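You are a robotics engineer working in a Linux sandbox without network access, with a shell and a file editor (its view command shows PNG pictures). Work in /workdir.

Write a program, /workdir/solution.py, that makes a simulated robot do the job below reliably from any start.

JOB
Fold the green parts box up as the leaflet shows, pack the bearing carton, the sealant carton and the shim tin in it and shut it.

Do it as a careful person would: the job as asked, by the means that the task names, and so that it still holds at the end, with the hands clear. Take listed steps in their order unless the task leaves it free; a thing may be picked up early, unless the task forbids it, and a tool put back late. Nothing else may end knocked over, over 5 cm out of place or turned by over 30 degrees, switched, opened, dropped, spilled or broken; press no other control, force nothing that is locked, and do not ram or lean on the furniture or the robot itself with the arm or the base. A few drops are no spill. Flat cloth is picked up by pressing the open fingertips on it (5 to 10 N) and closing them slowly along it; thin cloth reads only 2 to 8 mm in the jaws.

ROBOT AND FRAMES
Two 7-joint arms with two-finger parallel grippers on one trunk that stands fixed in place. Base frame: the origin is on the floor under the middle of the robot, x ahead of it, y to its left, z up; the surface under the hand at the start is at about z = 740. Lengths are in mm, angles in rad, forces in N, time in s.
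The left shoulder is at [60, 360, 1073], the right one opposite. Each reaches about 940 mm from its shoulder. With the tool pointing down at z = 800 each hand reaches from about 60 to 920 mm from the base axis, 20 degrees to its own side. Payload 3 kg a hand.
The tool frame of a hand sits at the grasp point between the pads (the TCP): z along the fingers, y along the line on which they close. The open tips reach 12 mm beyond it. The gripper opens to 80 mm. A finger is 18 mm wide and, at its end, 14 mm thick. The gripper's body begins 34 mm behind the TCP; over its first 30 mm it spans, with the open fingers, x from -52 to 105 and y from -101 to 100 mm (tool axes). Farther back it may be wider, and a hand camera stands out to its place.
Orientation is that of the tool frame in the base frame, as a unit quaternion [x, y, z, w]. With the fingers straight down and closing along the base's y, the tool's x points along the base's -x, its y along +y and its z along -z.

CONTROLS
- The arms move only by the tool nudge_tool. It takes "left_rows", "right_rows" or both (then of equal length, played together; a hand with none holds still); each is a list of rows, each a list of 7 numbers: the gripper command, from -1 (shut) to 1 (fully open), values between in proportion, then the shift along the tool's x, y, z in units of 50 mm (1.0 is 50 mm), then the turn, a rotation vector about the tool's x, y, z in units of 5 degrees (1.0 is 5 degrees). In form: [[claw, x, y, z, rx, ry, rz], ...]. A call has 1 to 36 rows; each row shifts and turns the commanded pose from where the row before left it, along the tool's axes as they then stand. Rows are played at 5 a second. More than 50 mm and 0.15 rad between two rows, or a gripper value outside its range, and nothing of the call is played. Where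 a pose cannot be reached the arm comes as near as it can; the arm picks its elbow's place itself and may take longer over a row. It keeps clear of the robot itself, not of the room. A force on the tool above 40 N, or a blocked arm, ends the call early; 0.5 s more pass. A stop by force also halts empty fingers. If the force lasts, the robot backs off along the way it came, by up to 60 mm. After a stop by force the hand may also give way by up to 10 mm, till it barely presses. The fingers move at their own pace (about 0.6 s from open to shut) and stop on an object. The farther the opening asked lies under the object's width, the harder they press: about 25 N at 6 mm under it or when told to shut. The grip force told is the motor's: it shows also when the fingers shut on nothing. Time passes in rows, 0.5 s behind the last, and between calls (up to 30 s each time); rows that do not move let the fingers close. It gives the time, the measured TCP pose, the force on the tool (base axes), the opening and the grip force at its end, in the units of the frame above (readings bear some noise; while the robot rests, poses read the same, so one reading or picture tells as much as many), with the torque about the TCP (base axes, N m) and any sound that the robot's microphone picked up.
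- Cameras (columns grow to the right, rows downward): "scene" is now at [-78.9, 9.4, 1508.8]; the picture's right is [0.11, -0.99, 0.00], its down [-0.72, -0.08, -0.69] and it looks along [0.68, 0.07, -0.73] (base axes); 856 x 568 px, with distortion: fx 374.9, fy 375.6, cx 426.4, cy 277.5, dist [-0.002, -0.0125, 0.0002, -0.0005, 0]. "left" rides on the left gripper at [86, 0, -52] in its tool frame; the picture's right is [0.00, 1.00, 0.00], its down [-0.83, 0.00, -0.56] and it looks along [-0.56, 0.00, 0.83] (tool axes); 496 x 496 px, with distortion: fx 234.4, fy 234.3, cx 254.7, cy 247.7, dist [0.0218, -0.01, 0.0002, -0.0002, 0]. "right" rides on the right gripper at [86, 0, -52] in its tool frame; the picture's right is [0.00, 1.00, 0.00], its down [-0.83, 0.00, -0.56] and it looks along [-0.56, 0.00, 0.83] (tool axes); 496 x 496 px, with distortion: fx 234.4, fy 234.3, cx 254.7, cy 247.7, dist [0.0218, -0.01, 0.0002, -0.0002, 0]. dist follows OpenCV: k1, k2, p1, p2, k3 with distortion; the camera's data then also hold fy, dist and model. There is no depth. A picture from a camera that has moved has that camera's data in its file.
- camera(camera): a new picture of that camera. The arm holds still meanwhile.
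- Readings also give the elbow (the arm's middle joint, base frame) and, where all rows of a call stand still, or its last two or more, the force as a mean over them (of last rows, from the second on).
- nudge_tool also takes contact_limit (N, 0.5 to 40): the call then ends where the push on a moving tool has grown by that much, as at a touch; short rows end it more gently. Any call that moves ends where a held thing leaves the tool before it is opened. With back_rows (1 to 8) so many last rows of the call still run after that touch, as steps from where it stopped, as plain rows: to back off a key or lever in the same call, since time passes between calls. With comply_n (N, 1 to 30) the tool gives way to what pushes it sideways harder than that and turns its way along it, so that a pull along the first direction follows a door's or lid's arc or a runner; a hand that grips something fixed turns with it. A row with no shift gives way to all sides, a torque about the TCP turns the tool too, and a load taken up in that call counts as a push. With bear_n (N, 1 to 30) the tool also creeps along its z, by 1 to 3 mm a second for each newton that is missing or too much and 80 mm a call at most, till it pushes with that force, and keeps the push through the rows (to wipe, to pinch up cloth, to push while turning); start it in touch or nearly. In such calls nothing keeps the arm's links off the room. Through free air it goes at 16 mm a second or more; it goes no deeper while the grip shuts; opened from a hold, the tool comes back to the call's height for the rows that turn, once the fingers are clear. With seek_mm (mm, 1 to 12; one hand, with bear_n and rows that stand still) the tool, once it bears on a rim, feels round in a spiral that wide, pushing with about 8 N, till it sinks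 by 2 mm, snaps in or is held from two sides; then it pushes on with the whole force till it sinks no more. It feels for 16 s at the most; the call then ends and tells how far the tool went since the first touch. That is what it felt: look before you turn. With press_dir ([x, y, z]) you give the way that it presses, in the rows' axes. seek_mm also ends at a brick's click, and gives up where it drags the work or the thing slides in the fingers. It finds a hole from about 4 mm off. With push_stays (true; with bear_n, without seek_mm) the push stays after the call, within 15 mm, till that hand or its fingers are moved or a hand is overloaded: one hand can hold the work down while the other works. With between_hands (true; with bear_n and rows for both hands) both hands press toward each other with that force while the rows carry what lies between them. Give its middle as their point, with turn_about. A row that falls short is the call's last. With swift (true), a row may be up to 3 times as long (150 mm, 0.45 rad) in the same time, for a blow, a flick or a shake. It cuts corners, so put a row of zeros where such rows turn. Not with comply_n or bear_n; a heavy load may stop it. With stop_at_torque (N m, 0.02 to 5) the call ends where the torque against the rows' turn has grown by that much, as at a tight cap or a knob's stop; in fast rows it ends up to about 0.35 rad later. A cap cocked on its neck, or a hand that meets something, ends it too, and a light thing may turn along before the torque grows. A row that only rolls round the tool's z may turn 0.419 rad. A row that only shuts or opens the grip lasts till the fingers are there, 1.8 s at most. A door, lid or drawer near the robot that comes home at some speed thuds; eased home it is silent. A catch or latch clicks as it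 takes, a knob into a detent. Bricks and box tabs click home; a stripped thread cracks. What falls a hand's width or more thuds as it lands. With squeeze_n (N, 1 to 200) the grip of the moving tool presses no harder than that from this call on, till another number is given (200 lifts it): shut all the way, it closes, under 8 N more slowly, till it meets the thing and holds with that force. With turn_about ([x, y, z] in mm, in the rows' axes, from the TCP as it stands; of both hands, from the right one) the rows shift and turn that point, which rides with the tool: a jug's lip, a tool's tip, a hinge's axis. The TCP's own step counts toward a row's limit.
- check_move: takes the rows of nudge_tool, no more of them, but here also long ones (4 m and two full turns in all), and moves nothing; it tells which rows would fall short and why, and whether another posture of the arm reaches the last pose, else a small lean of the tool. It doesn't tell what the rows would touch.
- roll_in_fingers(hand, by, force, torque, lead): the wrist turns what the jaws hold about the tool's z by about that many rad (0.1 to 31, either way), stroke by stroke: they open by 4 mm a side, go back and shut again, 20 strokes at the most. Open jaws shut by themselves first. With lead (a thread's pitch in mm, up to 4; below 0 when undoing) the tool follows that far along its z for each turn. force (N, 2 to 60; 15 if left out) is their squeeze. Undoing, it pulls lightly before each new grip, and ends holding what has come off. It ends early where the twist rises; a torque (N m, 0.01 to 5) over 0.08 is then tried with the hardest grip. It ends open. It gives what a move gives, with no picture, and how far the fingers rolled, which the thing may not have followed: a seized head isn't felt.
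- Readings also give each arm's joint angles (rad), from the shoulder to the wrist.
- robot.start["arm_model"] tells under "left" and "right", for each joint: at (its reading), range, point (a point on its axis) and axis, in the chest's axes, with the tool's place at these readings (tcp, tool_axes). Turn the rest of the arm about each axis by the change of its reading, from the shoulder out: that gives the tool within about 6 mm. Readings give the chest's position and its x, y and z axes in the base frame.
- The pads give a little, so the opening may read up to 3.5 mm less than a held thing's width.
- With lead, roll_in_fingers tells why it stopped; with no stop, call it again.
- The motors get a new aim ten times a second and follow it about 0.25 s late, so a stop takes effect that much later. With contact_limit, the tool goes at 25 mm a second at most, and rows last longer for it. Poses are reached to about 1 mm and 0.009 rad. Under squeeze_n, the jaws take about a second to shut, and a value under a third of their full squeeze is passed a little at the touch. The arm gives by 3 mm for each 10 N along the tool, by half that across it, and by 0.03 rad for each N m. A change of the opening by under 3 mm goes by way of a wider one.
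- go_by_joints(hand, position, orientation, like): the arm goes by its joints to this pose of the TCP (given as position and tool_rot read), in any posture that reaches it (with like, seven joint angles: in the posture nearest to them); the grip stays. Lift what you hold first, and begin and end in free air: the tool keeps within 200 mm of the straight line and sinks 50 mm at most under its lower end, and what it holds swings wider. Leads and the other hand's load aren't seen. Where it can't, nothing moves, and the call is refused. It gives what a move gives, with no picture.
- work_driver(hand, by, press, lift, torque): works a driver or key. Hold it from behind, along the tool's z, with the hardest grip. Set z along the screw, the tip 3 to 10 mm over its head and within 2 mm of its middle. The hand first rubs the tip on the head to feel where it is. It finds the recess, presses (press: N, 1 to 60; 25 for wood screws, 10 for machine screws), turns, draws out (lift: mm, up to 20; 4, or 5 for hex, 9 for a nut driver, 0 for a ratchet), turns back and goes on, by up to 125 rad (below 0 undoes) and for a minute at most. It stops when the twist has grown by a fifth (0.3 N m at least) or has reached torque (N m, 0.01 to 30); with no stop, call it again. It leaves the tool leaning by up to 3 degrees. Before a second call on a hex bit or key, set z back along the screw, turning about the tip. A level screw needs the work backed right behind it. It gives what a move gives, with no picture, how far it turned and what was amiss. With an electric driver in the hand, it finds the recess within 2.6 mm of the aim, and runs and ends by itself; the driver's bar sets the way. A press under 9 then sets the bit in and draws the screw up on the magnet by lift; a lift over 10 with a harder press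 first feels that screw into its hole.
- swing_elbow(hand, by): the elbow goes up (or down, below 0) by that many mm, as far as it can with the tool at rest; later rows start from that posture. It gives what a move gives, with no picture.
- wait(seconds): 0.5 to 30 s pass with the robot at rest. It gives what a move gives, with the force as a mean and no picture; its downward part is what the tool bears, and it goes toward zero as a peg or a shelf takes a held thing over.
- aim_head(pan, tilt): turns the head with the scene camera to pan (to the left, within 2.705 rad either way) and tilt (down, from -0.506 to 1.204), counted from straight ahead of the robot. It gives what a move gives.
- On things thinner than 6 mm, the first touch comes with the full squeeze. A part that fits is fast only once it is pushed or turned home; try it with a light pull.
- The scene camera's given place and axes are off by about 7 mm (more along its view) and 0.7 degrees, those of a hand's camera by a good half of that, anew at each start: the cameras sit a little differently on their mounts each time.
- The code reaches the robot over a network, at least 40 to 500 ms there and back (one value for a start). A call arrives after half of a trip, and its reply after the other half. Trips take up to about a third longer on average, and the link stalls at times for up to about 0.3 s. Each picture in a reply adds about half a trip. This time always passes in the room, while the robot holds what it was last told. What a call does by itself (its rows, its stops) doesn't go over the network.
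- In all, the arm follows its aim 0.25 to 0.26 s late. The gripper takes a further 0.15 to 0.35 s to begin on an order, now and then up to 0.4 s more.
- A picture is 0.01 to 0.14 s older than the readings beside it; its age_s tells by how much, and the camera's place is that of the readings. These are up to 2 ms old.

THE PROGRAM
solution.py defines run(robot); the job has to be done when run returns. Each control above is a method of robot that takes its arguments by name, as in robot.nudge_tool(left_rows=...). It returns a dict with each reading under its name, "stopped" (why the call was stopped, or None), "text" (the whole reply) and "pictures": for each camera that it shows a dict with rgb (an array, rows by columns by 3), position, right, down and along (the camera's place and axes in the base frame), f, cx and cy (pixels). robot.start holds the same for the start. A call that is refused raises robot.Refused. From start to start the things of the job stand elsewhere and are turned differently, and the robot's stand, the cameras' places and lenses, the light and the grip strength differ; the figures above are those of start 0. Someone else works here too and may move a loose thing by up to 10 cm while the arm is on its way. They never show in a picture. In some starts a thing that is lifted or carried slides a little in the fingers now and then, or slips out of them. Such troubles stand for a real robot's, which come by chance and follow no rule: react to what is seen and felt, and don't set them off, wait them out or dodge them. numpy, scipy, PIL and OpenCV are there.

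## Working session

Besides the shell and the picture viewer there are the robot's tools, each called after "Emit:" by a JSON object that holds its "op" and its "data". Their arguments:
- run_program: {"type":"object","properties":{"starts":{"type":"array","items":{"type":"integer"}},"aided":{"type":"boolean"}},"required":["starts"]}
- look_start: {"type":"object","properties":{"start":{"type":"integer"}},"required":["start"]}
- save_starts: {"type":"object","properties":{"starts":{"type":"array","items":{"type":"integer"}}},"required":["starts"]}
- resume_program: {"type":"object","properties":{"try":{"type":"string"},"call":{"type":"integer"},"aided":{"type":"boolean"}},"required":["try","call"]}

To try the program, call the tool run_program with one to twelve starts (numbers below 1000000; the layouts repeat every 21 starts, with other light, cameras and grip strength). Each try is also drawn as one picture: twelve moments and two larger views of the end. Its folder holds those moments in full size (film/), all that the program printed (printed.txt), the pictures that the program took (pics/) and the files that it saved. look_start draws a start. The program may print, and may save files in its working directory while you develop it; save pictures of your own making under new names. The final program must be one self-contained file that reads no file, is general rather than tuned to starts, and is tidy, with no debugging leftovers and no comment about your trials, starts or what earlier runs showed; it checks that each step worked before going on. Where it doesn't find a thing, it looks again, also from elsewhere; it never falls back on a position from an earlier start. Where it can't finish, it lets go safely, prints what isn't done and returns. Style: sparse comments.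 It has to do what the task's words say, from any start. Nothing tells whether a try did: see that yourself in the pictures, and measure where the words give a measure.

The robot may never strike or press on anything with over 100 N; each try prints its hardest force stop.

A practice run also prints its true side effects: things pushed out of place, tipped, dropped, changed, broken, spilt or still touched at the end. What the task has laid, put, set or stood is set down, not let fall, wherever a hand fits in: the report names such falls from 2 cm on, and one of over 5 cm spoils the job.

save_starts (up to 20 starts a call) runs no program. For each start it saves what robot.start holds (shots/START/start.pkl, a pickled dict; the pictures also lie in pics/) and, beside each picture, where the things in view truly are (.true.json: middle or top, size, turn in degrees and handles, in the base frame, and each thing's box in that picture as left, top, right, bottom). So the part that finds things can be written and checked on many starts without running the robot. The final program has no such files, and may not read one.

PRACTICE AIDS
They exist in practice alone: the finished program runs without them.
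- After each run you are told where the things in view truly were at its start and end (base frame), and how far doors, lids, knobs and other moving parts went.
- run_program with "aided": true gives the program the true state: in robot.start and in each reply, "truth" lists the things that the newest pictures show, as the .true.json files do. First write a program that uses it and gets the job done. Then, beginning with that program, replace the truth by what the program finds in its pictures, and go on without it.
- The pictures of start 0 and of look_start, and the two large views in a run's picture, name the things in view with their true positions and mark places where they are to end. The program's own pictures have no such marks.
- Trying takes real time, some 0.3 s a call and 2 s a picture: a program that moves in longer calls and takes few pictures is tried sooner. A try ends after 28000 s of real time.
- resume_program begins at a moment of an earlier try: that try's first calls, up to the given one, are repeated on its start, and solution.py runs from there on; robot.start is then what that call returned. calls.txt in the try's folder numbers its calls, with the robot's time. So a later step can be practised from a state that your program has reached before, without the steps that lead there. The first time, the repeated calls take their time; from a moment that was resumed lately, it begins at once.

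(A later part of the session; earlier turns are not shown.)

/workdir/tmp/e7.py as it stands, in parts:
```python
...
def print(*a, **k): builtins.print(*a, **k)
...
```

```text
truly, at the start (base frame, mm): green parts box middle [721.0, 313.0, 741.0], turned 0.0 degrees; bearing carton middle [710.0, -45.0, 749.0], turned -135.0 degrees; green parts box inside top [721.0, 314.0, 743.0], turned 0.0 degrees; sealant carton middle [862.0, -66.0, 750.0], turned 38.0 degrees; shim tin middle [759.0, 72.0, 749.0], turned -58.0 degrees; green parts box left back ear middle [603.0, 435.0, 741.0], turned to 0.0 degrees (shut 90.0, open 0.0); green parts box left side middle [603.0, 313.0, 741.0], turned to 0.0 degrees (shut 90.0, open 0.0); green parts box left lid wing middle [614.0, 558.0, 741.0], turned to 0.0 degrees (shut 90.0, open 0.0); green parts box left front ear middle [602.0, 190.0, 741.0], turned to -0.0 degrees (shut 90.0, open 0.0); green parts box back wall middle [721.0, 436.0, 741.0], turned to -0.0 degrees (shut 90.0, open 0.0); green parts box lid middle [721.0, 554.0, 741.0], turned to 0.0 degrees (shut 90.0, open 0.0); green parts box front wall middle [720.0, 189.0, 741.0], turned to -0.0 degrees (shut 90.0, open 0.0); selector rail middle [576.0, -425.0, 759.0], turned -90.0 degrees; green parts box wall top middle [720.0, 159.0, 741.0], turned to -0.0 degrees (shut 90.0, open 0.0); selector rail middle [620.0, -425.0, 759.0], turned -90.0 degrees; selector rail middle [664.0, -425.0, 759.0], turned -90.0 degrees
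truly, at the end (base frame, mm): green parts box middle [647.0, -36.0, 741.0], turned 0.0 degrees; green parts box wall top middle [647.0, -129.0, 795.0], turned to 85.1 degrees (shut 90.0, open 0.0); green parts box left lid wing middle [559.0, -33.0, 775.0], turned to 88.0 degrees (shut 90.0, open 0.0); green parts box left side middle [555.0, -36.0, 768.0], turned to 89.4 degrees (shut 90.0, open 0.0); green parts box lid flap middle [647.0, -121.0, 775.0], turned to 87.8 degrees (shut 90.0, open 0.0); green parts box left back ear middle [584.0, 57.0, 768.0], turned to 89.4 degrees (shut 90.0, open 0.0); green parts box lid middle [647.0, -29.0, 796.0], turned to 91.8 degrees (shut 90.0, open 0.0); green parts box inner wall middle [647.0, -126.0, 769.0], turned to 94.1 degrees (shut 90.0, open 0.0); green parts box front wall middle [647.0, -133.0, 768.0], turned to 89.5 degrees (shut 90.0, open 0.0); green parts box back wall middle [647.0, 62.0, 768.0], turned to 87.5 degrees (shut 90.0, open 0.0); green parts box right side middle [739.0, -36.0, 768.0], turned to 89.2 degrees (shut 90.0, open 0.0); selector rail middle [576.0, -425.0, 759.0], turned -90.0 degrees; selector rail middle [620.0, -425.0, 759.0], turned -90.0 degrees; selector rail middle [664.0, -425.0, 759.0], turned -90.0 degrees
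truly, parts that move: green parts box left back ear turns from 90 (shut) to 0 (open) degrees: 0 at the start, -27.9 to 148.4 on the way, 89.4 at the end; green parts box left side turns from 90 (shut) to 0 (open) degrees: 0 at the start, 0 to 146.8 on the way, 89.4 at the end; green parts box left lid wing turns from 90 (shut) to 0 (open) degrees: 0 at the start, 0 to 147.8 on the way, 88 at the end; green parts box left front ear turns from 90 (shut) to 0 (open) degrees: -0 at the start, -27.9 to 144.5 on the way, 89.6 at the end; green parts box back wall turns from 90 (shut) to 0 (open) degrees: -0 at the start, -1.5 to 90.5 on the way, 87.5 at the end; green parts box lid turns from 90 (shut) to 0 (open) degrees: 0 at the start, -0.8 to 91.8 on the way, 91.8 at the end; green parts box front wall turns from 90 (shut) to 0 (open) degrees: -0 at the start, -0 to 91 on the way, 89.5 at the end; green parts box wall top turns from 90 (shut) to 0 (open) degrees: -0 at the start, -0.6 to 89 on the way, 85.1 at the end
The box is folded, packed and shut.

start 60: the program ran to its end; ended at 1092 s after 423 calls; force stops 0; side effects: none; picture: runs/061_start60/film.png
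truly, at the start (base frame, mm): green parts box middle [662.0, 396.0, 741.0], turned -1.0 degrees; bearing carton middle [882.0, -38.0, 749.0], turned 172.0 degrees; green parts box inside top [662.0, 397.0, 743.0], turned -1.0 degrees; sealant carton middle [604.0, -45.0, 750.0], turned -19.0 degrees; shim tin middle [777.0, 24.0, 749.0], turned -44.0 degrees; green parts box left front ear middle [543.0, 275.0, 741.0], turned to -0.0 degrees (shut 90.0, open 0.0); green parts box left side middle [544.0, 397.0, 741.0], turned to 0.0 degrees (shut 90.0, open 0.0); green parts box front wall middle [661.0, 272.0, 741.0], turned to -0.0 degrees (shut 90.0, open 0.0); selector rail middle [576.0, -475.0, 759.0], turned -90.0 degrees; green parts box wall top middle [660.0, 243.0, 741.0], turned to -0.0 degrees (shut 90.0, open 0.0); green parts box inner wall middle [660.0, 213.0, 741.0], turned to -0.0 degrees (shut 90.0, open 0.0); selector rail middle [620.0, -475.0, 759.0], turned -90.0 degrees; green parts box left back ear middle [546.0, 520.0, 741.0], turned to 0.0 degrees (shut 90.0, open 0.0); selector rail middle [664.0, -475.0, 759.0], turned -90.0 degrees; green parts box back wall middle [664.0, 519.0, 741.0], turned to -0.0 degrees (shut 90.0, open 0.0); green parts box right front ear middle [779.0, 271.0, 741.0], turned to -0.0 degrees (shut 90.0, open 0.0)
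truly, at the end (base frame, mm): green parts box middle [648.0, -34.0, 741.0], turned 0.0 degrees; green parts box wall top middle [647.0, -127.0, 795.0], turned to 84.6 degrees (shut 90.0, open 0.0); green parts box left lid wing middle [560.0, -29.0, 774.0], turned to 87.9 degrees (shut 90.0, open 0.0); green parts box left side middle [556.0, -33.0, 768.0], turned to 89.3 degrees (shut 90.0, open 0.0); green parts box lid flap middle [647.0, -119.0, 773.0], turned to 87.6 degrees (shut 90.0, open 0.0); green parts box left back ear middle [586.0, 60.0, 768.0], turned to 89.4 degrees (shut 90.0, open 0.0); green parts box inner wall middle [647.0, -123.0, 769.0], turned to 94.6 degrees (shut 90.0, open 0.0); green parts box front wall middle [647.0, -130.0, 768.0], turned to 89.5 degrees (shut 90.0, open 0.0); green parts box lid middle [648.0, -26.0, 795.0], turned to 92.1 degrees (shut 90.0, open 0.0); green parts box back wall middle [649.0, 64.0, 768.0], turned to 87.6 degrees (shut 90.0, open 0.0); green parts box right side middle [740.0, -34.0, 768.0], turned to 89.3 degrees (shut 90.0, open 0.0); selector rail middle [576.0, -475.0, 759.0], turned -90.0 degrees; selector rail middle [620.0, -475.0, 759.0], turned -90.0 degrees
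truly, parts that move: green parts box left front ear turns from 90 (shut) to 0 (open) degrees: -0 at the start, -27.9 to 142.7 on the way, 89.6 at the end; green parts box left side turns from 90 (shut) to 0 (open) degrees: 0 at the start, 0 to 146.9 on the way, 89.3 at the end; green parts box front wall turns from 90 (shut) to 0 (open) degrees: -0 at the start, -0 to 91.1 on the way, 89.5 at the end; green parts box wall top turns from 90 (shut) to 0 (open) degrees: -0 at the start, -0.5 to 89.3 on the way, 84.6 at the end; green parts box inner wall turns from 90 (shut) to 0 (open) degrees: -0 at the start, -0.2 to 120.9 on the way, 94.6 at the end; green parts box left back ear turns from 90 (shut) to 0 (open) degrees: 0 at the start, -27.9 to 142.1 on the way, 89.4 at the end; green parts box back wall turns from 90 (shut) to 0 (open) degrees: -0 at the start, -1.3 to 90.5 on the way, 87.6 at the end; green parts box right front ear turns from 90 (shut) to 0 (open) degrees: -0 at the start, -28 to 145.1 on the way, 89.6 at the end
The box is folded, packed and shut.

start 61: the program ran to its end; ended at 924 s after 382 calls; force stops 0; side effects: none; picture: runs/061_start61/film.png
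truly, at the start (base frame, mm): green parts box middle [690.0, 216.0, 741.0], turned 23.0 degrees; bearing carton middle [620.0, -81.0, 749.0], turned 28.0 degrees; green parts box inside top [690.0, 217.0, 743.0], turned 23.0 degrees; sealant carton middle [735.0, -230.0, 750.0], turned -63.0 degrees; shim tin middle [775.0, -49.0, 749.0], turned -76.0 degrees; green parts box left side middle [581.0, 170.0, 741.0], turned to 0.0 degrees (shut 90.0, open 0.0); green parts box back wall middle [643.0, 329.0, 741.0], turned to -0.0 degrees (shut 90.0, open 0.0); green parts box left back ear middle [534.0, 283.0, 741.0], turned to 0.0 degrees (shut 90.0, open 0.0); green parts box front wall middle [738.0, 102.0, 741.0], turned to -0.0 degrees (shut 90.0, open 0.0); green parts box left front ear middle [629.0, 57.0, 741.0], turned to -0.0 degrees (shut 90.0, open 0.0); green parts box right side middle [799.0, 261.0, 741.0], turned to 0.0 degrees (shut 90.0, open 0.0); green parts box wall top middle [750.0, 74.0, 741.0], turned to -0.0 degrees (shut 90.0, open 0.0); green parts box right back ear middle [752.0, 374.0, 741.0], turned to 0.0 degrees (shut 90.0, open 0.0); green parts box inner wall middle [761.0, 47.0, 741.0], turned to -0.0 degrees (shut 90.0, open 0.0); green parts box right front ear middle [847.0, 148.0, 741.0], turned to -0.0 degrees (shut 90.0, open 0.0); green parts box lid middle [597.0, 438.0, 741.0], turned to 0.0 degrees (shut 90.0, open 0.0)
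truly, at the end (base frame, mm): green parts box middle [649.0, -35.0, 741.0], turned -1.0 degrees; green parts box wall top middle [648.0, -128.0, 795.0], turned to 83.3 degrees (shut 90.0, open 0.0); green parts box left lid wing middle [561.0, -31.0, 777.0], turned to 87.9 degrees (shut 90.0, open 0.0); green parts box left side middle [557.0, -34.0, 768.0], turned to 89.1 degrees (shut 90.0, open 0.0); green parts box lid flap middle [648.0, -120.0, 779.0], turned to 89.0 degrees (shut 90.0, open 0.0); green parts box lid middle [649.0, -27.0, 798.0], turned to 90.3 degrees (shut 90.0, open 0.0); green parts box left back ear middle [588.0, 59.0, 768.0], turned to 89.4 degrees (shut 90.0, open 0.0); green parts box inner wall middle [648.0, -124.0, 769.0], turned to 95.9 degrees (shut 90.0, open 0.0); green parts box front wall middle [648.0, -132.0, 768.0], turned to 89.5 degrees (shut 90.0, open 0.0); green parts box back wall middle [650.0, 63.0, 768.0], turned to 87.4 degrees (shut 90.0, open 0.0); green parts box right side middle [741.0, -36.0, 768.0], turned to 89.1 degrees (shut 90.0, open 0.0)
truly, parts that move: green parts box left side turns from 90 (shut) to 0 (open) degrees: 0 at the start, 0 to 146.9 on the way, 89.1 at the end; green parts box back wall turns from 90 (shut) to 0 (open) degrees: -0 at the start, -1.5 to 90.5 on the way, 87.4 at the end; green parts box left back ear turns from 90 (shut) to 0 (open) degrees: 0 at the start, -27.9 to 138.8 on the way, 89.4 at the end; green parts box front wall turns from 90 (shut) to 0 (open) degrees: -0 at the start, -0.1 to 91 on the way, 89.5 at the end; green parts box left front ear turns from 90 (shut) to 0 (open) degrees: -0 at the start, -27.9 to 144.3 on the way, 89.6 at the end; green parts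 box right side turns from 90 (shut) to 0 (open) degrees: 0 at the start, 0 to 146.9 on the way, 89.1 at the end; green parts box wall top turns from 90 (shut) to 0 (open) degrees: -0 at the start, -0.5 to 88.8 on the way, 83.3 at the end; green parts box right back ear turns from 90 (shut) to 0 (open) degrees: 0 at the start, -27.9 to 146.4 on the way, 89.5 at the end
The box is folded, packed and shut.

start 62: the program ran to its end; ended at 1014 s after 398 calls; force stops 0; side effects: none; picture: runs/061_start62/film.png
truly, at the start (base frame, mm): green parts box middle [674.0, 250.0, 741.0], turned 27.0 degrees; bearing carton middle [595.0, 23.0, 749.0], turned 60.0 degrees; green parts box inside top [673.0, 252.0, 743.0], turned 27.0 degrees; sealant carton middle [658.0, -127.0, 750.0], turned -56.0 degrees; shim tin middle [859.0, -6.0, 749.0], turned -66.0 degrees; green parts box left back ear middle [513.0, 305.0, 741.0], turned to 0.0 degrees (shut 90.0, open 0.0); green parts box left lid wing middle [466.0, 419.0, 741.0], turned to 0.0 degrees (shut 90.0, open 0.0); selector rail middle [576.0, -425.0, 759.0], turned -90.0 degrees; green parts box left side middle [569.0, 196.0, 741.0], turned to 0.0 degrees (shut 90.0, open 0.0); green parts box back wall middle [618.0, 360.0, 741.0], turned to -0.0 degrees (shut 90.0, open 0.0); selector rail middle [620.0, -425.0, 759.0], turned -90.0 degrees; green parts box lid middle [564.0, 465.0, 741.0], turned to -0.0 degrees (shut 90.0, open 0.0); selector rail middle [664.0, -425.0, 759.0], turned -90.0 degrees; green parts box left front ear middle [625.0, 87.0, 741.0], turned to -0.0 degrees (shut 90.0, open 0.0); green parts box lid flap middle [512.0, 566.0, 741.0], turned to 0.0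 degrees (shut 90.0, open 0.0); green parts box right lid wing middle [658.0, 517.0, 741.0], turned to 0.0 degrees (shut 90.0, open 0.0)
truly, at the end (base frame, mm): green parts box middle [648.0, -34.0, 741.0], turned 0.0 degrees; green parts box wall top middle [649.0, -128.0, 795.0], turned to 85.1 degrees (shut 90.0, open 0.0); green parts box left lid wing middle [560.0, -32.0, 774.0], turned to 87.9 degrees (shut 90.0, open 0.0); green parts box left side middle [556.0, -35.0, 768.0], turned to 89.2 degrees (shut 90.0, open 0.0); green parts box lid flap middle [649.0, -120.0, 774.0], turned to 87.7 degrees (shut 90.0, open 0.0); green parts box left back ear middle [585.0, 59.0, 768.0], turned to 89.5 degrees (shut 90.0, open 0.0); green parts box inner wall middle [649.0, -124.0, 769.0], turned to 94.1 degrees (shut 90.0, open 0.0); green parts box lid middle [648.0, -27.0, 795.0], turned to 92.0 degrees (shut 90.0, open 0.0); green parts box front wall middle [649.0, -131.0, 768.0], turned to 89.5 degrees (shut 90.0, open 0.0); green parts box back wall middle [648.0, 63.0, 768.0], turned to 87.6 degrees (shut 90.0, open 0.0); green parts box right lid wing middle [735.0, -30.0, 774.0], turned to 90.0 degrees (shut 90.0, open 0.0); green parts box right side middle [740.0, -34.0, 768.0], turned to 89.2 degrees (shut 90.0, open 0.0); selector rail middle [576.0, -425.0, 759.0], turned -90.0 degrees; selector rail middle [620.0, -425.0, 759.0], turned -90.0 degrees; selector rail middle [664.0, -425.0, 759.0], turned -90.0 degrees
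truly, parts that move: green parts box left back ear turns from 90 (shut) to 0 (open) degrees: 0 at the start, -30.9 to 144 on the way, 89.5 at the end; green parts box left lid wing turns from 90 (shut) to 0 (open) degrees: 0 at the start, 0 to 148.7 on the way, 87.9 at the end; green parts box left side turns from 90 (shut) to 0 (open) degrees: 0 at the start, 0 to 147.5 on the way, 89.2 at the end; green parts box back wall turns from 90 (shut) to 0 (open) degrees: -0 at the start, -1.4 to 90.5 on the way, 87.6 at the end; green parts box lid turns from 90 (shut) to 0 (open) degrees: -0 at the start, -0.3 to 92 on the way, 92 at the end; green parts box left front ear turns from 90 (shut) to 0 (open) degrees: -0 at the start, -29.7 to 144.5 on the way, 89.6 at the end; green parts box lid flap turns from 90 (shut) to 0 (open) degrees: 0 at the start, 0 to 113.5 on the way, 87.7 at the end; green parts box right lid wing turns from 90 (shut) to 0 (open) degrees: 0 at the start, 0 to 153.1 on the way, 90 at the end
The box is folded, packed and shut.

start 63: the program ran to its end; ended at 1139 s after 425 calls; force stops 1, the hardest at 40 N; side effects: none; picture: runs/061_start63/film.png
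truly, at the start (base frame, mm): green parts box middle [683.0, 203.0, 741.0], turned -16.0 degrees; bearing carton middle [581.0, -30.0, 749.0], turned 120.0 degrees; green parts box inside top [684.0, 205.0, 743.0], turned -16.0 degrees; sealant carton middle [765.0, -95.0, 750.0], turned -109.0 degrees; shim tin middle [614.0, -155.0, 749.0], turned 31.0 degrees; green parts box left back ear middle [603.0, 353.0, 741.0], turned to 0.0 degrees (shut 90.0, open 0.0); green parts box left side middle [570.0, 235.0, 741.0], turned to 0.0 degrees (shut 90.0, open 0.0); green parts box left lid wing middle [647.0, 468.0, 741.0], turned to 0.0 degrees (shut 90.0, open 0.0); selector rail middle [620.0, -525.0, 759.0], turned -90.0 degrees; selector rail middle [664.0, -525.0, 759.0], turned -90.0 degrees; green parts box back wall middle [717.0, 322.0, 741.0], turned to -0.0 degrees (shut 90.0, open 0.0); selector rail middle [576.0, -525.0, 759.0], turned -90.0 degrees; green parts box left front ear middle [536.0, 118.0, 741.0], turned to -0.0 degrees (shut 90.0, open 0.0); green parts box inner wall middle [633.0, 28.0, 741.0], turned to -0.0 degrees (shut 90.0, open 0.0); green parts box lid middle [749.0, 435.0, 741.0], turned to 0.0 degrees (shut 90.0, open 0.0); green parts box wall top middle [641.0, 56.0, 741.0], turned to -0.0 degrees (shut 90.0, open 0.0)
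truly, at the end (base frame, mm): green parts box wall top middle [635.0, -129.0, 795.0], turned to 85.2 degrees (shut 90.0, open 0.0); green parts box left lid wing middle [552.0, -28.0, 773.0], turned to 88.0 degrees (shut 90.0, open 0.0); green parts box left side middle [548.0, -31.0, 768.0], turned to 89.4 degrees (shut 90.0, open 0.0); green parts box left back ear middle [582.0, 60.0, 768.0], turned to 89.6 degrees (shut 90.0, open 0.0); green parts box lid flap middle [635.0, -121.0, 771.0], turned to 86.9 degrees (shut 90.0, open 0.0); green parts box inner wall middle [635.0, -125.0, 769.0], turned to 94.0 degrees (shut 90.0, open 0.0); green parts box front wall middle [635.0, -133.0, 768.0], turned to 89.5 degrees (shut 90.0, open 0.0); green parts box lid middle [640.0, -29.0, 794.0], turned to 92.8 degrees (shut 90.0, open 0.0); green parts box back wall middle [644.0, 62.0, 768.0], turned to 87.6 degrees (shut 90.0, open 0.0); green parts box right lid wing middle [726.0, -36.0, 773.0], turned to 90.1 degrees (shut 90.0, open 0.0); green parts box right side middle [731.0, -40.0, 768.0], turned to 89.4 degrees (shut 90.0, open 0.0)
truly, parts that move: green parts box left back ear turns from 90 (shut) to 0 (open) degrees: 0 at the start, -27.9 to 143.1 on the way, 89.6 at the end; green parts box left side turns from 90 (shut) to 0 (open) degrees: 0 at the start, 0 to 146.8 on the way, 89.4 at the end; green parts box left lid wing turns from 90 (shut) to 0 (open) degrees: 0 at the start, 0 to 148.1 on the way, 88 at the end; green parts box back wall turns from 90 (shut) to 0 (open) degrees: -0 at the start, -1 to 90.5 on the way, 87.6 at the end; green parts box left front ear turns from 90 (shut) to 0 (open) degrees: -0 at the start, -27.9 to 145.6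 on the way, 89.6 at the end; green parts box inner wall turns from 90 (shut) to 0 (open) degrees: -0 at the start, -0.1 to 119.4 on the way, 94 at the end; green parts box lid turns from 90 (shut) to 0 (open) degrees: 0 at the start, -0.2 to 92.8 on the way, 92.8 at the end; green parts box wall top turns from 90 (shut) to 0 (open) degrees: -0 at the start, -0.4 to 89.5 on the way, 85.2 at the end
The box is folded, packed and shut.

start 64: the program ran to its end; ended at 967 s after 404 calls; force stops 0; side effects: none; picture: runs/061_start64/film.png
truly, at the start (base frame, mm): green parts box middle [653.0, 104.0, 741.0], turned -15.0 degrees; bearing carton middle [791.0, -126.0, 749.0], turned -171.0 degrees; green parts box inside top [653.0, 105.0, 743.0], turned -15.0 degrees; sealant carton middle [621.0, -254.0, 750.0], turned -156.0 degrees; shim tin middle [682.0, -146.0, 749.0], turned -31.0 degrees; green parts box left side middle [539.0, 135.0, 741.0], turned to 0.0 degrees (shut 90.0, open 0.0); green parts box left back ear middle [571.0, 253.0, 741.0], turned to 0.0 degrees (shut 90.0, open 0.0); green parts box back wall middle [685.0, 222.0, 741.0], turned to -0.0 degrees (shut 90.0, open 0.0); green parts box left front ear middle [506.0, 17.0, 741.0], turned to -0.0 degrees (shut 90.0, open 0.0); green parts box front wall middle [620.0, -15.0, 741.0], turned to -0.0 degrees (shut 90.0, open 0.0); green parts box left lid wing middle [613.0, 368.0, 741.0], turned to 0.0 degrees (shut 90.0, open 0.0); green parts box right side middle [767.0, 72.0, 741.0], turned to 0.0 degrees (shut 90.0, open 0.0); green parts box lid middle [716.0, 336.0, 741.0], turned to 0.0 degrees (shut 90.0, open 0.0); green parts box right back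 ear middle [799.0, 191.0, 741.0], turned to 0.0 degrees (shut 90.0, open 0.0); green parts box wall top middle [612.0, -44.0, 741.0], turned to -0.0 degrees (shut 90.0, open 0.0); green parts box inner wall middle [604.0, -72.0, 741.0], turned to -0.0 degrees (shut 90.0, open 0.0)
truly, at the end (base frame, mm): green parts box wall top middle [635.0, -132.0, 795.0], turned to 85.0 degrees (shut 90.0, open 0.0); green parts box left lid wing middle [552.0, -30.0, 773.0], turned to 88.4 degrees (shut 90.0, open 0.0); green parts box left side middle [548.0, -34.0, 768.0], turned to 89.4 degrees (shut 90.0, open 0.0); green parts box left back ear middle [582.0, 58.0, 768.0], turned to 89.5 degrees (shut 90.0, open 0.0); green parts box lid flap middle [635.0, -124.0, 771.0], turned to 86.9 degrees (shut 90.0, open 0.0); green parts box inner wall middle [635.0, -128.0, 769.0], turned to 94.2 degrees (shut 90.0, open 0.0); green parts box front wall middle [634.0, -135.0, 768.0], turned to 89.5 degrees (shut 90.0, open 0.0); green parts box lid middle [640.0, -31.0, 794.0], turned to 92.9 degrees (shut 90.0, open 0.0); green parts box back wall middle [644.0, 59.0, 768.0], turned to 87.6 degrees (shut 90.0, open 0.0); green parts box right lid wing middle [726.0, -39.0, 773.0], turned to 90.1 degrees (shut 90.0, open 0.0); green parts box right side middle [731.0, -43.0, 768.0], turned to 89.4 degrees (shut 90.0, open 0.0)
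truly, parts that move: green parts box left side turns from 90 (shut) to 0 (open) degrees: 0 at the start, 0 to 147.6 on the way, 89.4 at the end; green parts box left back ear turns from 90 (shut) to 0 (open) degrees: 0 at the start, -31.2 to 145.3 on the way, 89.5 at the end; green parts box back wall turns from 90 (shut) to 0 (open) degrees: -0 at the start, -1.5 to 90.5 on the way, 87.6 at the end; green parts box left front ear turns from 90 (shut) to 0 (open) degrees: -0 at the start, -30.7 to 144.8 on the way, 89.6 at the end; green parts box front wall turns from 90 (shut) to 0 (open) degrees: -0 at the start, -0 to 91 on the way, 89.5 at the end; green parts box left lid wing turns from 90 (shut) to 0 (open) degrees: 0 at the start, 0 to 150.1 on the way, 88.4 at the end; green parts box right side turns from 90 (shut) to 0 (open) degrees: 0 at the start, 0 to 147.1 on the way, 89.4 at the end; green parts box lid turns from 90 (shut) to 0 (open) degrees: 0 at the start, -0.4 to 92.9 on the way, 92.9 at the end
The box is folded, packed and shut.
```

View /workdir/runs/061_start20/film.png

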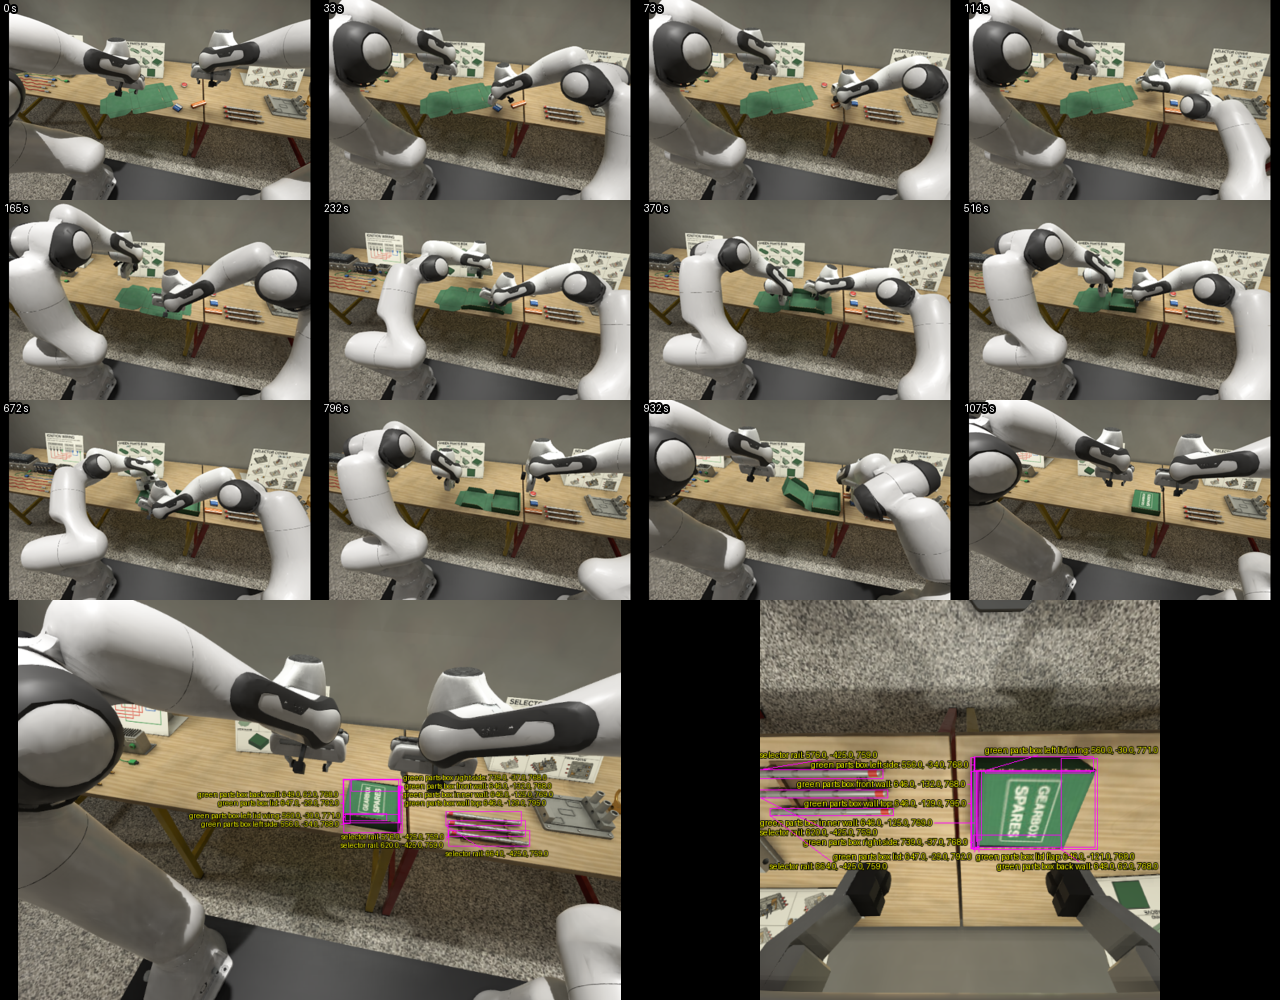

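```bash
cd /workdir && ls runs/061_start20 runs/061_start20/film && ls runs/061_start20/pics | tail -24 && for s in 55 63; do grep -n -i -B2 -A2 "force" runs/061_start$s/calls.txt | grep -i -B2 -A2 stop | cut -c1-220 | head -40; done; head -c 1200 runs/061_start20/calls.txt
```

```text
runs/061_start20:
calls.txt
film
film.png
pics
printed.txt
solution.py

runs/061_start20/film:
00_0s.png
01_33s.png
02_73s.png
03_114s.png
04_165s.png
05_232s.png
06_370s.png
07_516s.png
08_672s.png
09_796s.png
10_932s.png
11_1075s.png
415_right.json
415_right.png
418_right.json
418_right.png
420_right.json
420_right.png
434_right.json
434_right.png
436_right.json
436_right.png
449_right.json
449_right.png
452_right.json
452_right.png
465_right.json
465_right.png
468_left.json
468_left.png
469_right.json
469_right.png
484_left.json
484_left.png
485_right.json
485_right.png
1 0.4 s camera
2 0.8 s camera
3 1.2 s camera
4 5.4 s nudge_tool
5 5.6 s camera
6 5.9 s camera
7 9.6 s nudge_tool
8 9.8 s camera
9 10.2 s camera
10 13.3 s nudge_tool
11 13.5 s camera
12 13.9 s camera
13 22.2 s nudge_tool
14 27.5 s nudge_tool
15 27.8 s camera
16 32.9 s nudge_tool
17 33.1 s camera
18 35.3 s nudge_tool
19 37.4 s nudge_tool
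20 39.5 s nudge_tool
21 41.1 s nudge_tool
22 42.2 s nudge_tool
23 43.9 s nudge_tool
24 45.7 s nudge_tool
25 47.4 s nudge_tool
26 48.3 s nudge_tool
27 49.2 s nudge_tool
28 52.3 s nudge_tool
29 54.5 s nudge_tool
30 55.6 s nudge_tool
31 59.5 s nudge_tool
32 59.8 s camera
33 66.5 s nudge_tool
34 66.7 s camera
35 69.5 s nudge_tool
36 71.5 s nudge_tool
37 73.4 s nudge_tool
38 74.9 s nudge_tool
39 76.1 s nudge_tool
40 77.2 s nudge_tool
41 78.3 s nudge_tool
42 79.4 s nudge_tool
43 80.3 s nudge_tool
44 81.3 s nudge_tool
45 84.4 s nudge_tool
46 86.4 s nudge_tool
47 87.5 s nudge_tool
48 91.4 s nudge_tool
49 91.6 s camera
50 100.8 s nudge_tool
51 101.1 s camera
52 107.1 s nudge_tool
53 109.0 s nudge_tool
54 110.9 s nudge_tool
55 112.4 s nudge_tool
56 113.5 s nudge_tool
57 115.3 s nudge_tool
58 117.0 s nudge_tool
59 118.8 s nudge_tool
60 119.7 s nudge_tool
61 120
```

```bash
cd /workdir && cat > tmp/ends.py <<'E'
import sys,glob,cv2,numpy as np,os,re
run=sys.argv[1]
A,B=[],[]
for d in sorted(glob.glob(f'runs/{run}_start*'),key=lambda s:int(s.split('start')[1])):
    L=sorted(glob.glob(d+'/pics/*_left.png'),key=lambda s:int(os.path.basename(s).split('_')[0]))
    R=sorted(glob.glob(d+'/pics/*_right.png'),key=lambda s:int(os.path.basename(s).split('_')[0]))
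    n=lambda s:int(os.path.basename(s).split('_')[0])
    pre=[r for r in R if n(r)<n(L[-2])][-1]
    pre2=[r for r in R if n(r)>n(L[-2])][0]
    for lst,f,crop in ((A,pre2,(60,340,130,410)),(B,R[-1],(60,340,130,410))):
        im=cv2.imread(f)[crop[0]:crop[1],crop[2]:crop[3]].copy()
        cv2.putText(im,d.split('start')[1],(4,20),0,0.7,(0,255,255),2); lst.append(im)
def grid(X):
    X=X+[np.zeros_like(X[0])]*(-len(X)%4)
    return np.vstack([np.hstack(X[i:i+4]) for i in range(0,len(X),4)])
cv2.imwrite('tmp/pre.png',grid(A)); cv2.imwrite('tmp/post.png',grid(B))
E
python3 tmp/ends.py 061; for s in 55 63; do grep -v -E "^[0-9]+ [0-9.]+ s (nudge_tool|camera|wait)$" runs/061_start$s/calls.txt | head; done
```

```text
(no output)
```

View /workdir/tmp/pre.png

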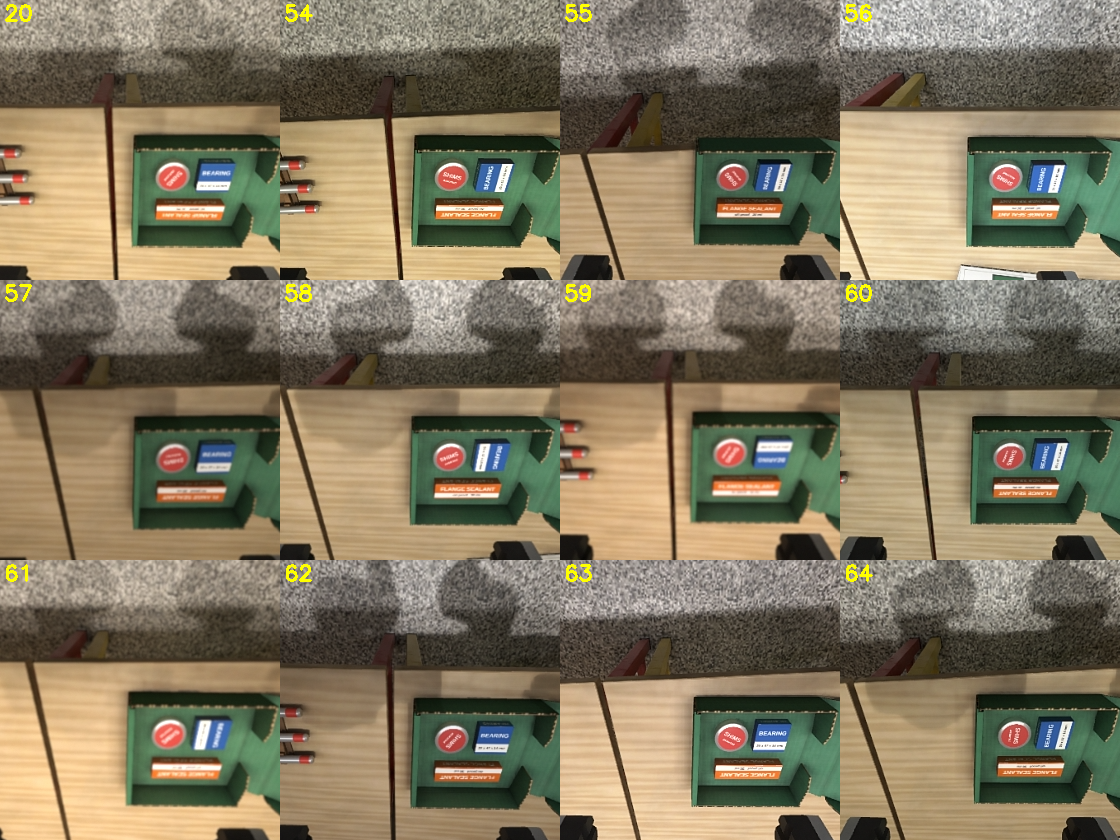

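View /workdir/tmp/post.png

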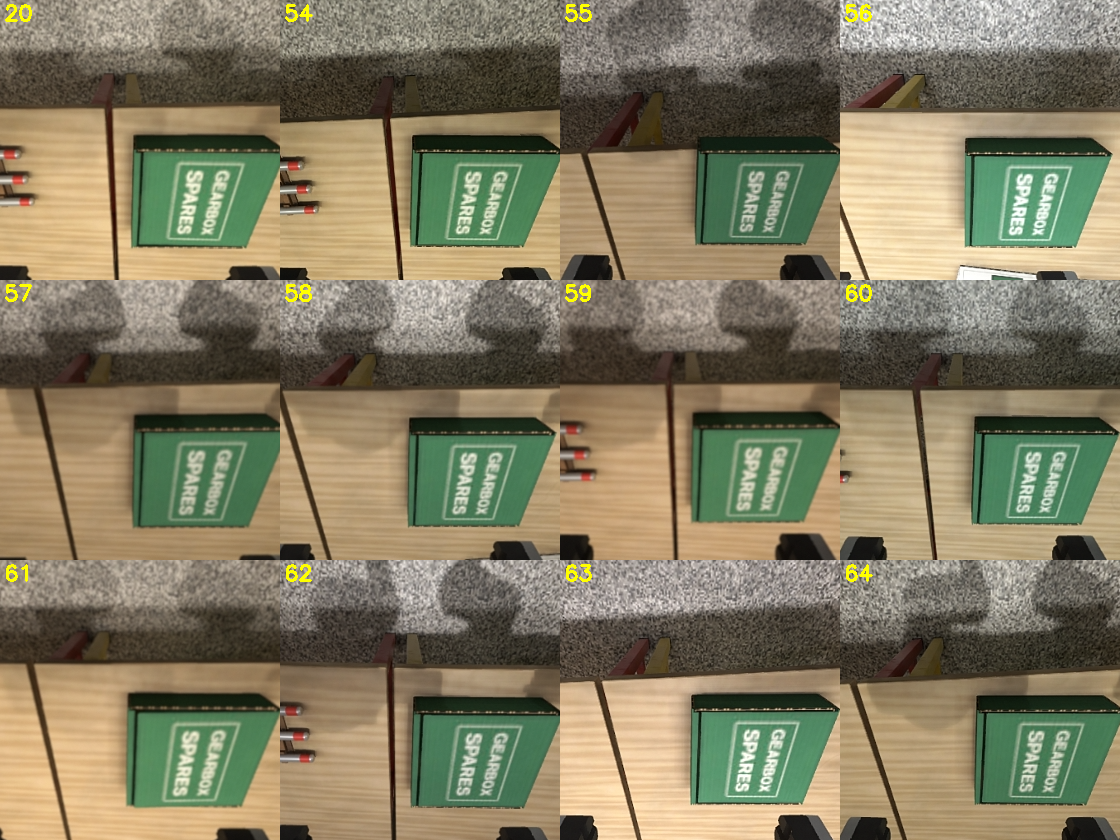

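```bash
cd /workdir && cat > tmp/seq.py <<'E'
import sys
for d in sys.argv[1:]:
    L=[l.split() for l in open(d+'/calls.txt')]
    t0=0; s=''
    for l in L:
        t=float(l[1]); k=l[3]
        if k=='camera':
            if not s.endswith('|') : s+=f'\n   [{l[0]} t{t:.0f}]|'
        else: s+=f" {'w' if k=='wait' else 'J' if k.startswith('go') else ''}{t-t0:.1f}"
        t0=t
    print(d,s)
E
python3 tmp/seq.py runs/061_start55 runs/061_start63 runs/061_start61 | cut -c1-330
```

```text
runs/061_start55 
   [1 t0]| 4.6
   [5 t5]| 3.5
   [8 t9]| 2.9
   [11 t12]| 7.5 5.2
   [15 t25]| 3.7
   [17 t29]| 3.0 2.0 1.8 1.4 1.0 1.6 1.8 1.6 0.8 0.9 3.3 2.0 1.0 3.8
   [32 t55]| 4.1
   [34 t59]| 1.9 1.8 1.9 1.4 1.0 1.4 1.4 1.6 0.8 0.7 3.1 1.6 1.0 3.2
   [49 t82]| 4.9 4.0
   [52 t91]| 4.1 0.8 1.2 1.8 3.4 1.2 1.3 2.4 1.9
   [63 t110]| 5.7 1.2 1.6 3.5 1.1 1.5 2.6 1.9
   [73 t129]| 4.6 3.6 1.2 2.4 1.9 0.8 1.2 1.4 7.0 1.2 1.6 1.0 5.6 3.8 w7.6 2.6 1.7 1.2 1.4 3.8 4.6
   [96 t189]| 5.6 3.7 1.2 2.4 1.8 1.2 2.0 7.0 1.7 1.4 1.2 5.6 3.8 w7.6 2.6 1.0 1.2 1.5 3.7 3.8
   [118 t250]| 6.2 2.0 1.2 2.5 2.5 6.7 w4.6 3.6 2.5 6.7 w4.6 3.6 1.2 3.8 2.0
   [135 t304]| 5.7 2.3 1.2 2.5 3.1 6.7 w4.5 6.1 2.5 6.7 w4.6 6.0 1.2 0.8 2.0 3.6
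   [153 t364]| 5.0 3.7 1.2 2.4 1.8 1.2 1.2 7.0 1.4 2.2 1.2 5.6 2.6 2.4 1.3 3.8 1.9
   [172 t410]| 5.7 0.8 2.5 1.2 2.4 7.8 2.0 0.8 1.6 1.0 1.8 1.0 1.7 0.8 1.9 1.2 0.8 1.6 1.4 1.8 1.4 1.2 1.4 w1.1 2.0 w1.1 1.8 w3.6 1.2 w3.7 1.8 1.8 1.0 2.6 w1.0 1.8 w1.1 1.5 w5.6 1.0 w5.6 2.0 2.0 1.2 0.9 2.0 3.6
   [221 t505]| 5.9 2.7 1.8 1.4 3.1 1.8 1.2 2.2 3.7
   [232 t529]| 4.4 3.6 2.5 1.2 2.4 2.0 0.8 1.2 1.4 7.0 1.2 1.1 1.4 3.6 3.6
   [249 t567]| 5.4 3.6 0.9 2.4 1.2 2.4 2.0 1.0 1.1 7.2 1.0 1.2 1.0 5.6 3.6 w7.6 3.4 0.9 1.3 1.3 4.6 3.8
   [273 t630]| 4.7 3.8 1.3 2.4 2.5 1.2 1.2 7.0 1.1 2.1 0.9 5.6 3.9 w7.5 2.7 1.0 1.4 1.4 3.6 3.8
   [295 t689]| 5.0 2.8 1.9 1.4 1.2 1.8 1.2 1.6 3.6
   [306 t710]| 3.7 3.7 1.3 2.3 2.0 1.0 1.2 7.0 1.0 1.4 1.0 5.6 2.5 w4.6 2.2 1.8 1.3 1.8 3.8 2.5
   [328 t762]| 5.3 1.9 0.8 1.4 1.5 2.4 1.7 1.8 1.5 5.3 w8.5 3.6 2.7 1.7 1.2 2.4 4.0
   [347 t810]| 17.9 2.2
   [351 t830]| 4.8
   [353 t835]| 2.5 2.0 1.9 1.3 1.4 1.4 2.4 1.2 3.1 1.8 1.1 3.6
   [366 t859]| 5.5
   [368 t864]| 1.9 2.0 1.8 1.4 1.0 2.4 2.5 1.2 3.1 1.6 1.0 3.6
   [381 t888]| 5.9
   [383 t894]| 1.9 2.0 1.7 1.4 1.2 3.7 2.5 1.2 3.1 2.0 1.0 3.8
   [396 t920]| 5.0 2.3
   [399 t927]| 4.4 3.7 7.9 1.2 6.6 6.4 2.3 2.0 2.3 w10.6 3.4 2.1 4.0
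   [414 t984]|
runs/061_start63 
   [1 t0]| 4.8
   [5 t7]| 3.9
   [8 t12]| 3.4
   [11 t16]| 8.2 5.5
   [15 t31]| 4.4
   [17 t36]| 2.4 2.3 2.1 1.7 1.3 1.7 1.8 1.7 1.1 1.1 3.4 2.1 1.3 2.4
   [32 t63]| 4.9
   [34 t68]| 2.3 2.3 2.1 1.7 1.3 1.7 1.8 1.7 1.1 1.1 3.3 2.1 1.2 3.5
   [49 t96]| 4.9
   [51 t101]| 3.3 2.3 2.3 1.7 1.3 1.7 1.8 1.7 1.1 1.1 3.2 2.1 1.3 4.1
   [66 t130]| 6.0 3.7
   [69 t140]| 4.2 1.1 1.2 1.9 3.9 1.5 1.8 2.6 2.2
   [80 t162]| 5.3 4.0 1.4 2.7 2.3 1.6 1.5 7.3 2.0 1.7 1.5 6.0 4.3 w7.9 3.0 2.1 1.6 1.7 4.0 4.9
   [102 t230]| 5.4 4.0 1.4 2.7 2.9 1.3 2.2 7.3 2.2 1.8 1.5 5.9 4.1 w7.9 3.1 1.3 1.4 2.5 4.0 4.2
   [124 t298]| 5.9 2.2 1.6 2.7 2.8 6.9 w4.9 3.9 2.8 7.1 w4.9 3.9 1.5 4.1 2.4
   [141 t356]| 5.8 2.7 1.5 2.7 3.6 7.1 w4.8 6.4 3.4 7.0 w5.0 6.3 1.5 1.2 2.5 3.9
   [159 t423]| 4.6 4.1 1.6 2.8 2.1 1.5 1.5 7.4 1.8 2.5 1.6 5.8 2.9 2.8 1.5 4.1 2.3
   [178 t474]| 6.2 2.7 1.5 2.7 8.1 2.3 1.2 2.1 1.3 2.1 1.3 1.9 1.0 1.9 1.5 1.1 2.3 1.8 1.6 2.1 1.7 w1.4 2.3 w1.4 2.0 w3.9 1.5 w3.9 1.5 w3.9 4.1 w3.9 2.1 2.5 1.5 1.4 2.5 3.9
   [218 t568]| 7.2 1.1 4.1 1.7 1.7 1.5 1.6 w1.5 2.1 w1.4 2.5 w3.9 1.7 w3.9 2.3 2.0 1.3 3.1 w1.5 2.0 w1.4 2.0 w5.9 1.1 w6.0 2.3 2.2 1.5 2.0 3.9
   [250 t645]| 6.5 3.0 2.1 1.6 3.1 2.3 1.7 2.5 3.9
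   [261 t673]| 5.0 3.6 2.8 1.6 2.7 2.2 1.5 1.6 7.3 1.3 1.7 1.4 5.9 4.1 w8.0 2.9 1.3 1.4 1.7 4.1 4.1
   [284 t740]| 5.2 4.1 1.5 2.8 2.2 1.7 1.5 7.3 1.5 1.7 1.2 5.9 4.1 w7.9 2.9 2.0 1.7 2.4 4.1 4.2
   [306 t807]| 5.4 3.0 2.3 1.7 1.5 2.3 1.5 1.8 3.9
   [317 t832]| 3.9 4.0 1.5 2.7 2.2 1.5 1.7 7.3 1.4 1.6 1.3 6.0 2.7 w4.9 3.3 1.3 1.5 1.5 4.1 2.9
   [339 t890]| 6.2 2.2 1.7 2.3 2.8 2.6 2.3 1.7 5.6 w8.8 3.9 3.0 1.3 1.7 2.4 4.3
   [357 t944]| 14.7 2.5
   [361 t962]| 5.7
   [363 t968]| 3.8 2.1 2.1 1.7 1.9 1.6 3.0 1.6 3.4 2.0 2.0 4.0
   [376 t998]| 6.5
   [378 t1005]| 2.4 2.1 2.6 1.7 1.2 2.4 2.8 1.5 3.5 2.1 1.4 3.9
   [391 t1033]| 6.6
   [393 t1040]| 2.1 2.4 2.1 1.8 1.4 3.2 2.2 1.5 3.4 2.0 1.5 3.9
   [406 t1068]| 6.3 2.4
   [409 t1077]| 4.9 3.3 8.0 1.5 6.9 6.7 2.7 2.3 2.5 w10.9 3.7 2.5 4.3
   [424 t1138]|
runs/061_start61 
   [1 t0]| 3.9
   [5 t5]| 3.5
   [8 t8]| 2.9
   [11 t12]| 8.4 5.2
   [15 t25]| 4.5
   [17 t30]| 1.8 2.0 2.0 1.4 1.0 1.2 1.2 1.2 0.8 0.8 3.1 1.8 1.1 3.2
   [32 t53]| 3.3
   [34 t56]| 2.0 2.0 1.8 1.4 1.0 1.4 1.4 1.4 0.8 0.8 3.0 1.8 1.3 2.1
   [49 t78]| 4.0 4.0
   [52 t86]| 3.5 0.8 1.2 1.6 4.8 1.2 1.3 2.4 2.0
   [63 t105]| 4.6 3.8 1.2 2.4 1.9 1.2 1.2 7.0 1.2 1.4 1.2 5.6 3.8 w7.6 3.4 0.9 1.2 1.5 3.7 4.6
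   [85 t165]| 5.4 3.8 1.2 2.4 2.5 1.2 1.2 7.0 1.2 1.4 1.0 5.6 3.8 w7.6 2.7 1.0 1.2 1.4 3.8 3.8
   [107 t224]| 6.0 2.0 1.2 2.4 3.1 6.7 w4.6 3.6 2.5 7.4 w4.6 3.6 1.2 4.5 2.0
   [124 t280]| 6.1 2.5 1.2 2.4 2.6 7.4 w4.6 6.0 2.4 6.6 w4.6 6.0 1.2 0.8 2.0 3.8
   [142 t341]| 4.6 3.7 1.4 2.4 1.9 1.2 1.2 7.0 1.4 2.2 1.2 5.6 2.6 2.4 1.1 3.9 1.8
   [161 t386]| 5.1 2.4 1.3 2.4 7.8 2.0 0.8 1.8 1.0 1.6 1.0 1.8 0.8 2.3 1.2 0.8 2.0 1.5 1.4 1.4 1.2 1.5 w1.1 2.2 w1.1 1.6 w3.6 1.8 1.5 1.0 2.8 w1.1 1.8 w1.1 1.2 w5.6 1.0 w5.6 2.0 1.8 1.3 0.8 2.0 3.6
   [207 t475]| 5.9 2.7 1.8 1.4 2.9 1.9 1.2 2.2 3.6
   [218 t499]| 5.0 3.6 2.5 1.2 2.4 2.0 1.0 1.2 7.0 1.0 1.4 1.2 5.6 3.8 w7.7 2.6 1.0 1.2 1.4 4.0 3.8
   [241 t560]| 5.5 2.7 2.0 1.4 1.2 1.7 1.2 1.6 3.6
   [252 t581]| 4.6 3.8 1.2 2.4 1.8 1.2 1.2 7.0 1.7 1.2 1.0 5.6 3.8 w7.6 2.6 1.0 1.3 2.2 3.9 3.8
   [274 t640]| 3.6 3.7 1.2 2.4 1.9 1.2 1.2 7.0 1.0 1.4 1.0 5.6 2.4 w4.6 2.9 1.2 1.3 1.8 3.8 2.6
   [296 t692]| 4.9 1.8 1.4 1.9 2.4 1.6 1.6 1.4 5.2 w8.6 3.6 2.7 1.0 1.2 2.2 4.0
   [314 t738]| 28.3 1.6
   [318 t768]| 5.2
   [320 t774]| 3.0 1.8 2.0 1.4 1.4 1.4 2.6 1.2 3.3 1.8 1.1 3.6
   [333 t798]| 6.1
   [335 t804]| 2.0 2.0 1.9 1.3 1.1 1.7 3.2 1.2 3.1 1.6 1.8 3.6
   [348 t829]| 5.8
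   [350 t835]| 1.9 1.8 2.0 1.4 1.1 2.8 2.0 1.1 3.0 1.6 1.2 3.6
   [363 t858]| 4.9 1.8
   [366 t865]| 5.7 3.7 7.8 1.0 6.7 6.3 2.4 2.0 2.2 w10.6 3.5 2.3 4.1
   [381 t924]|
```

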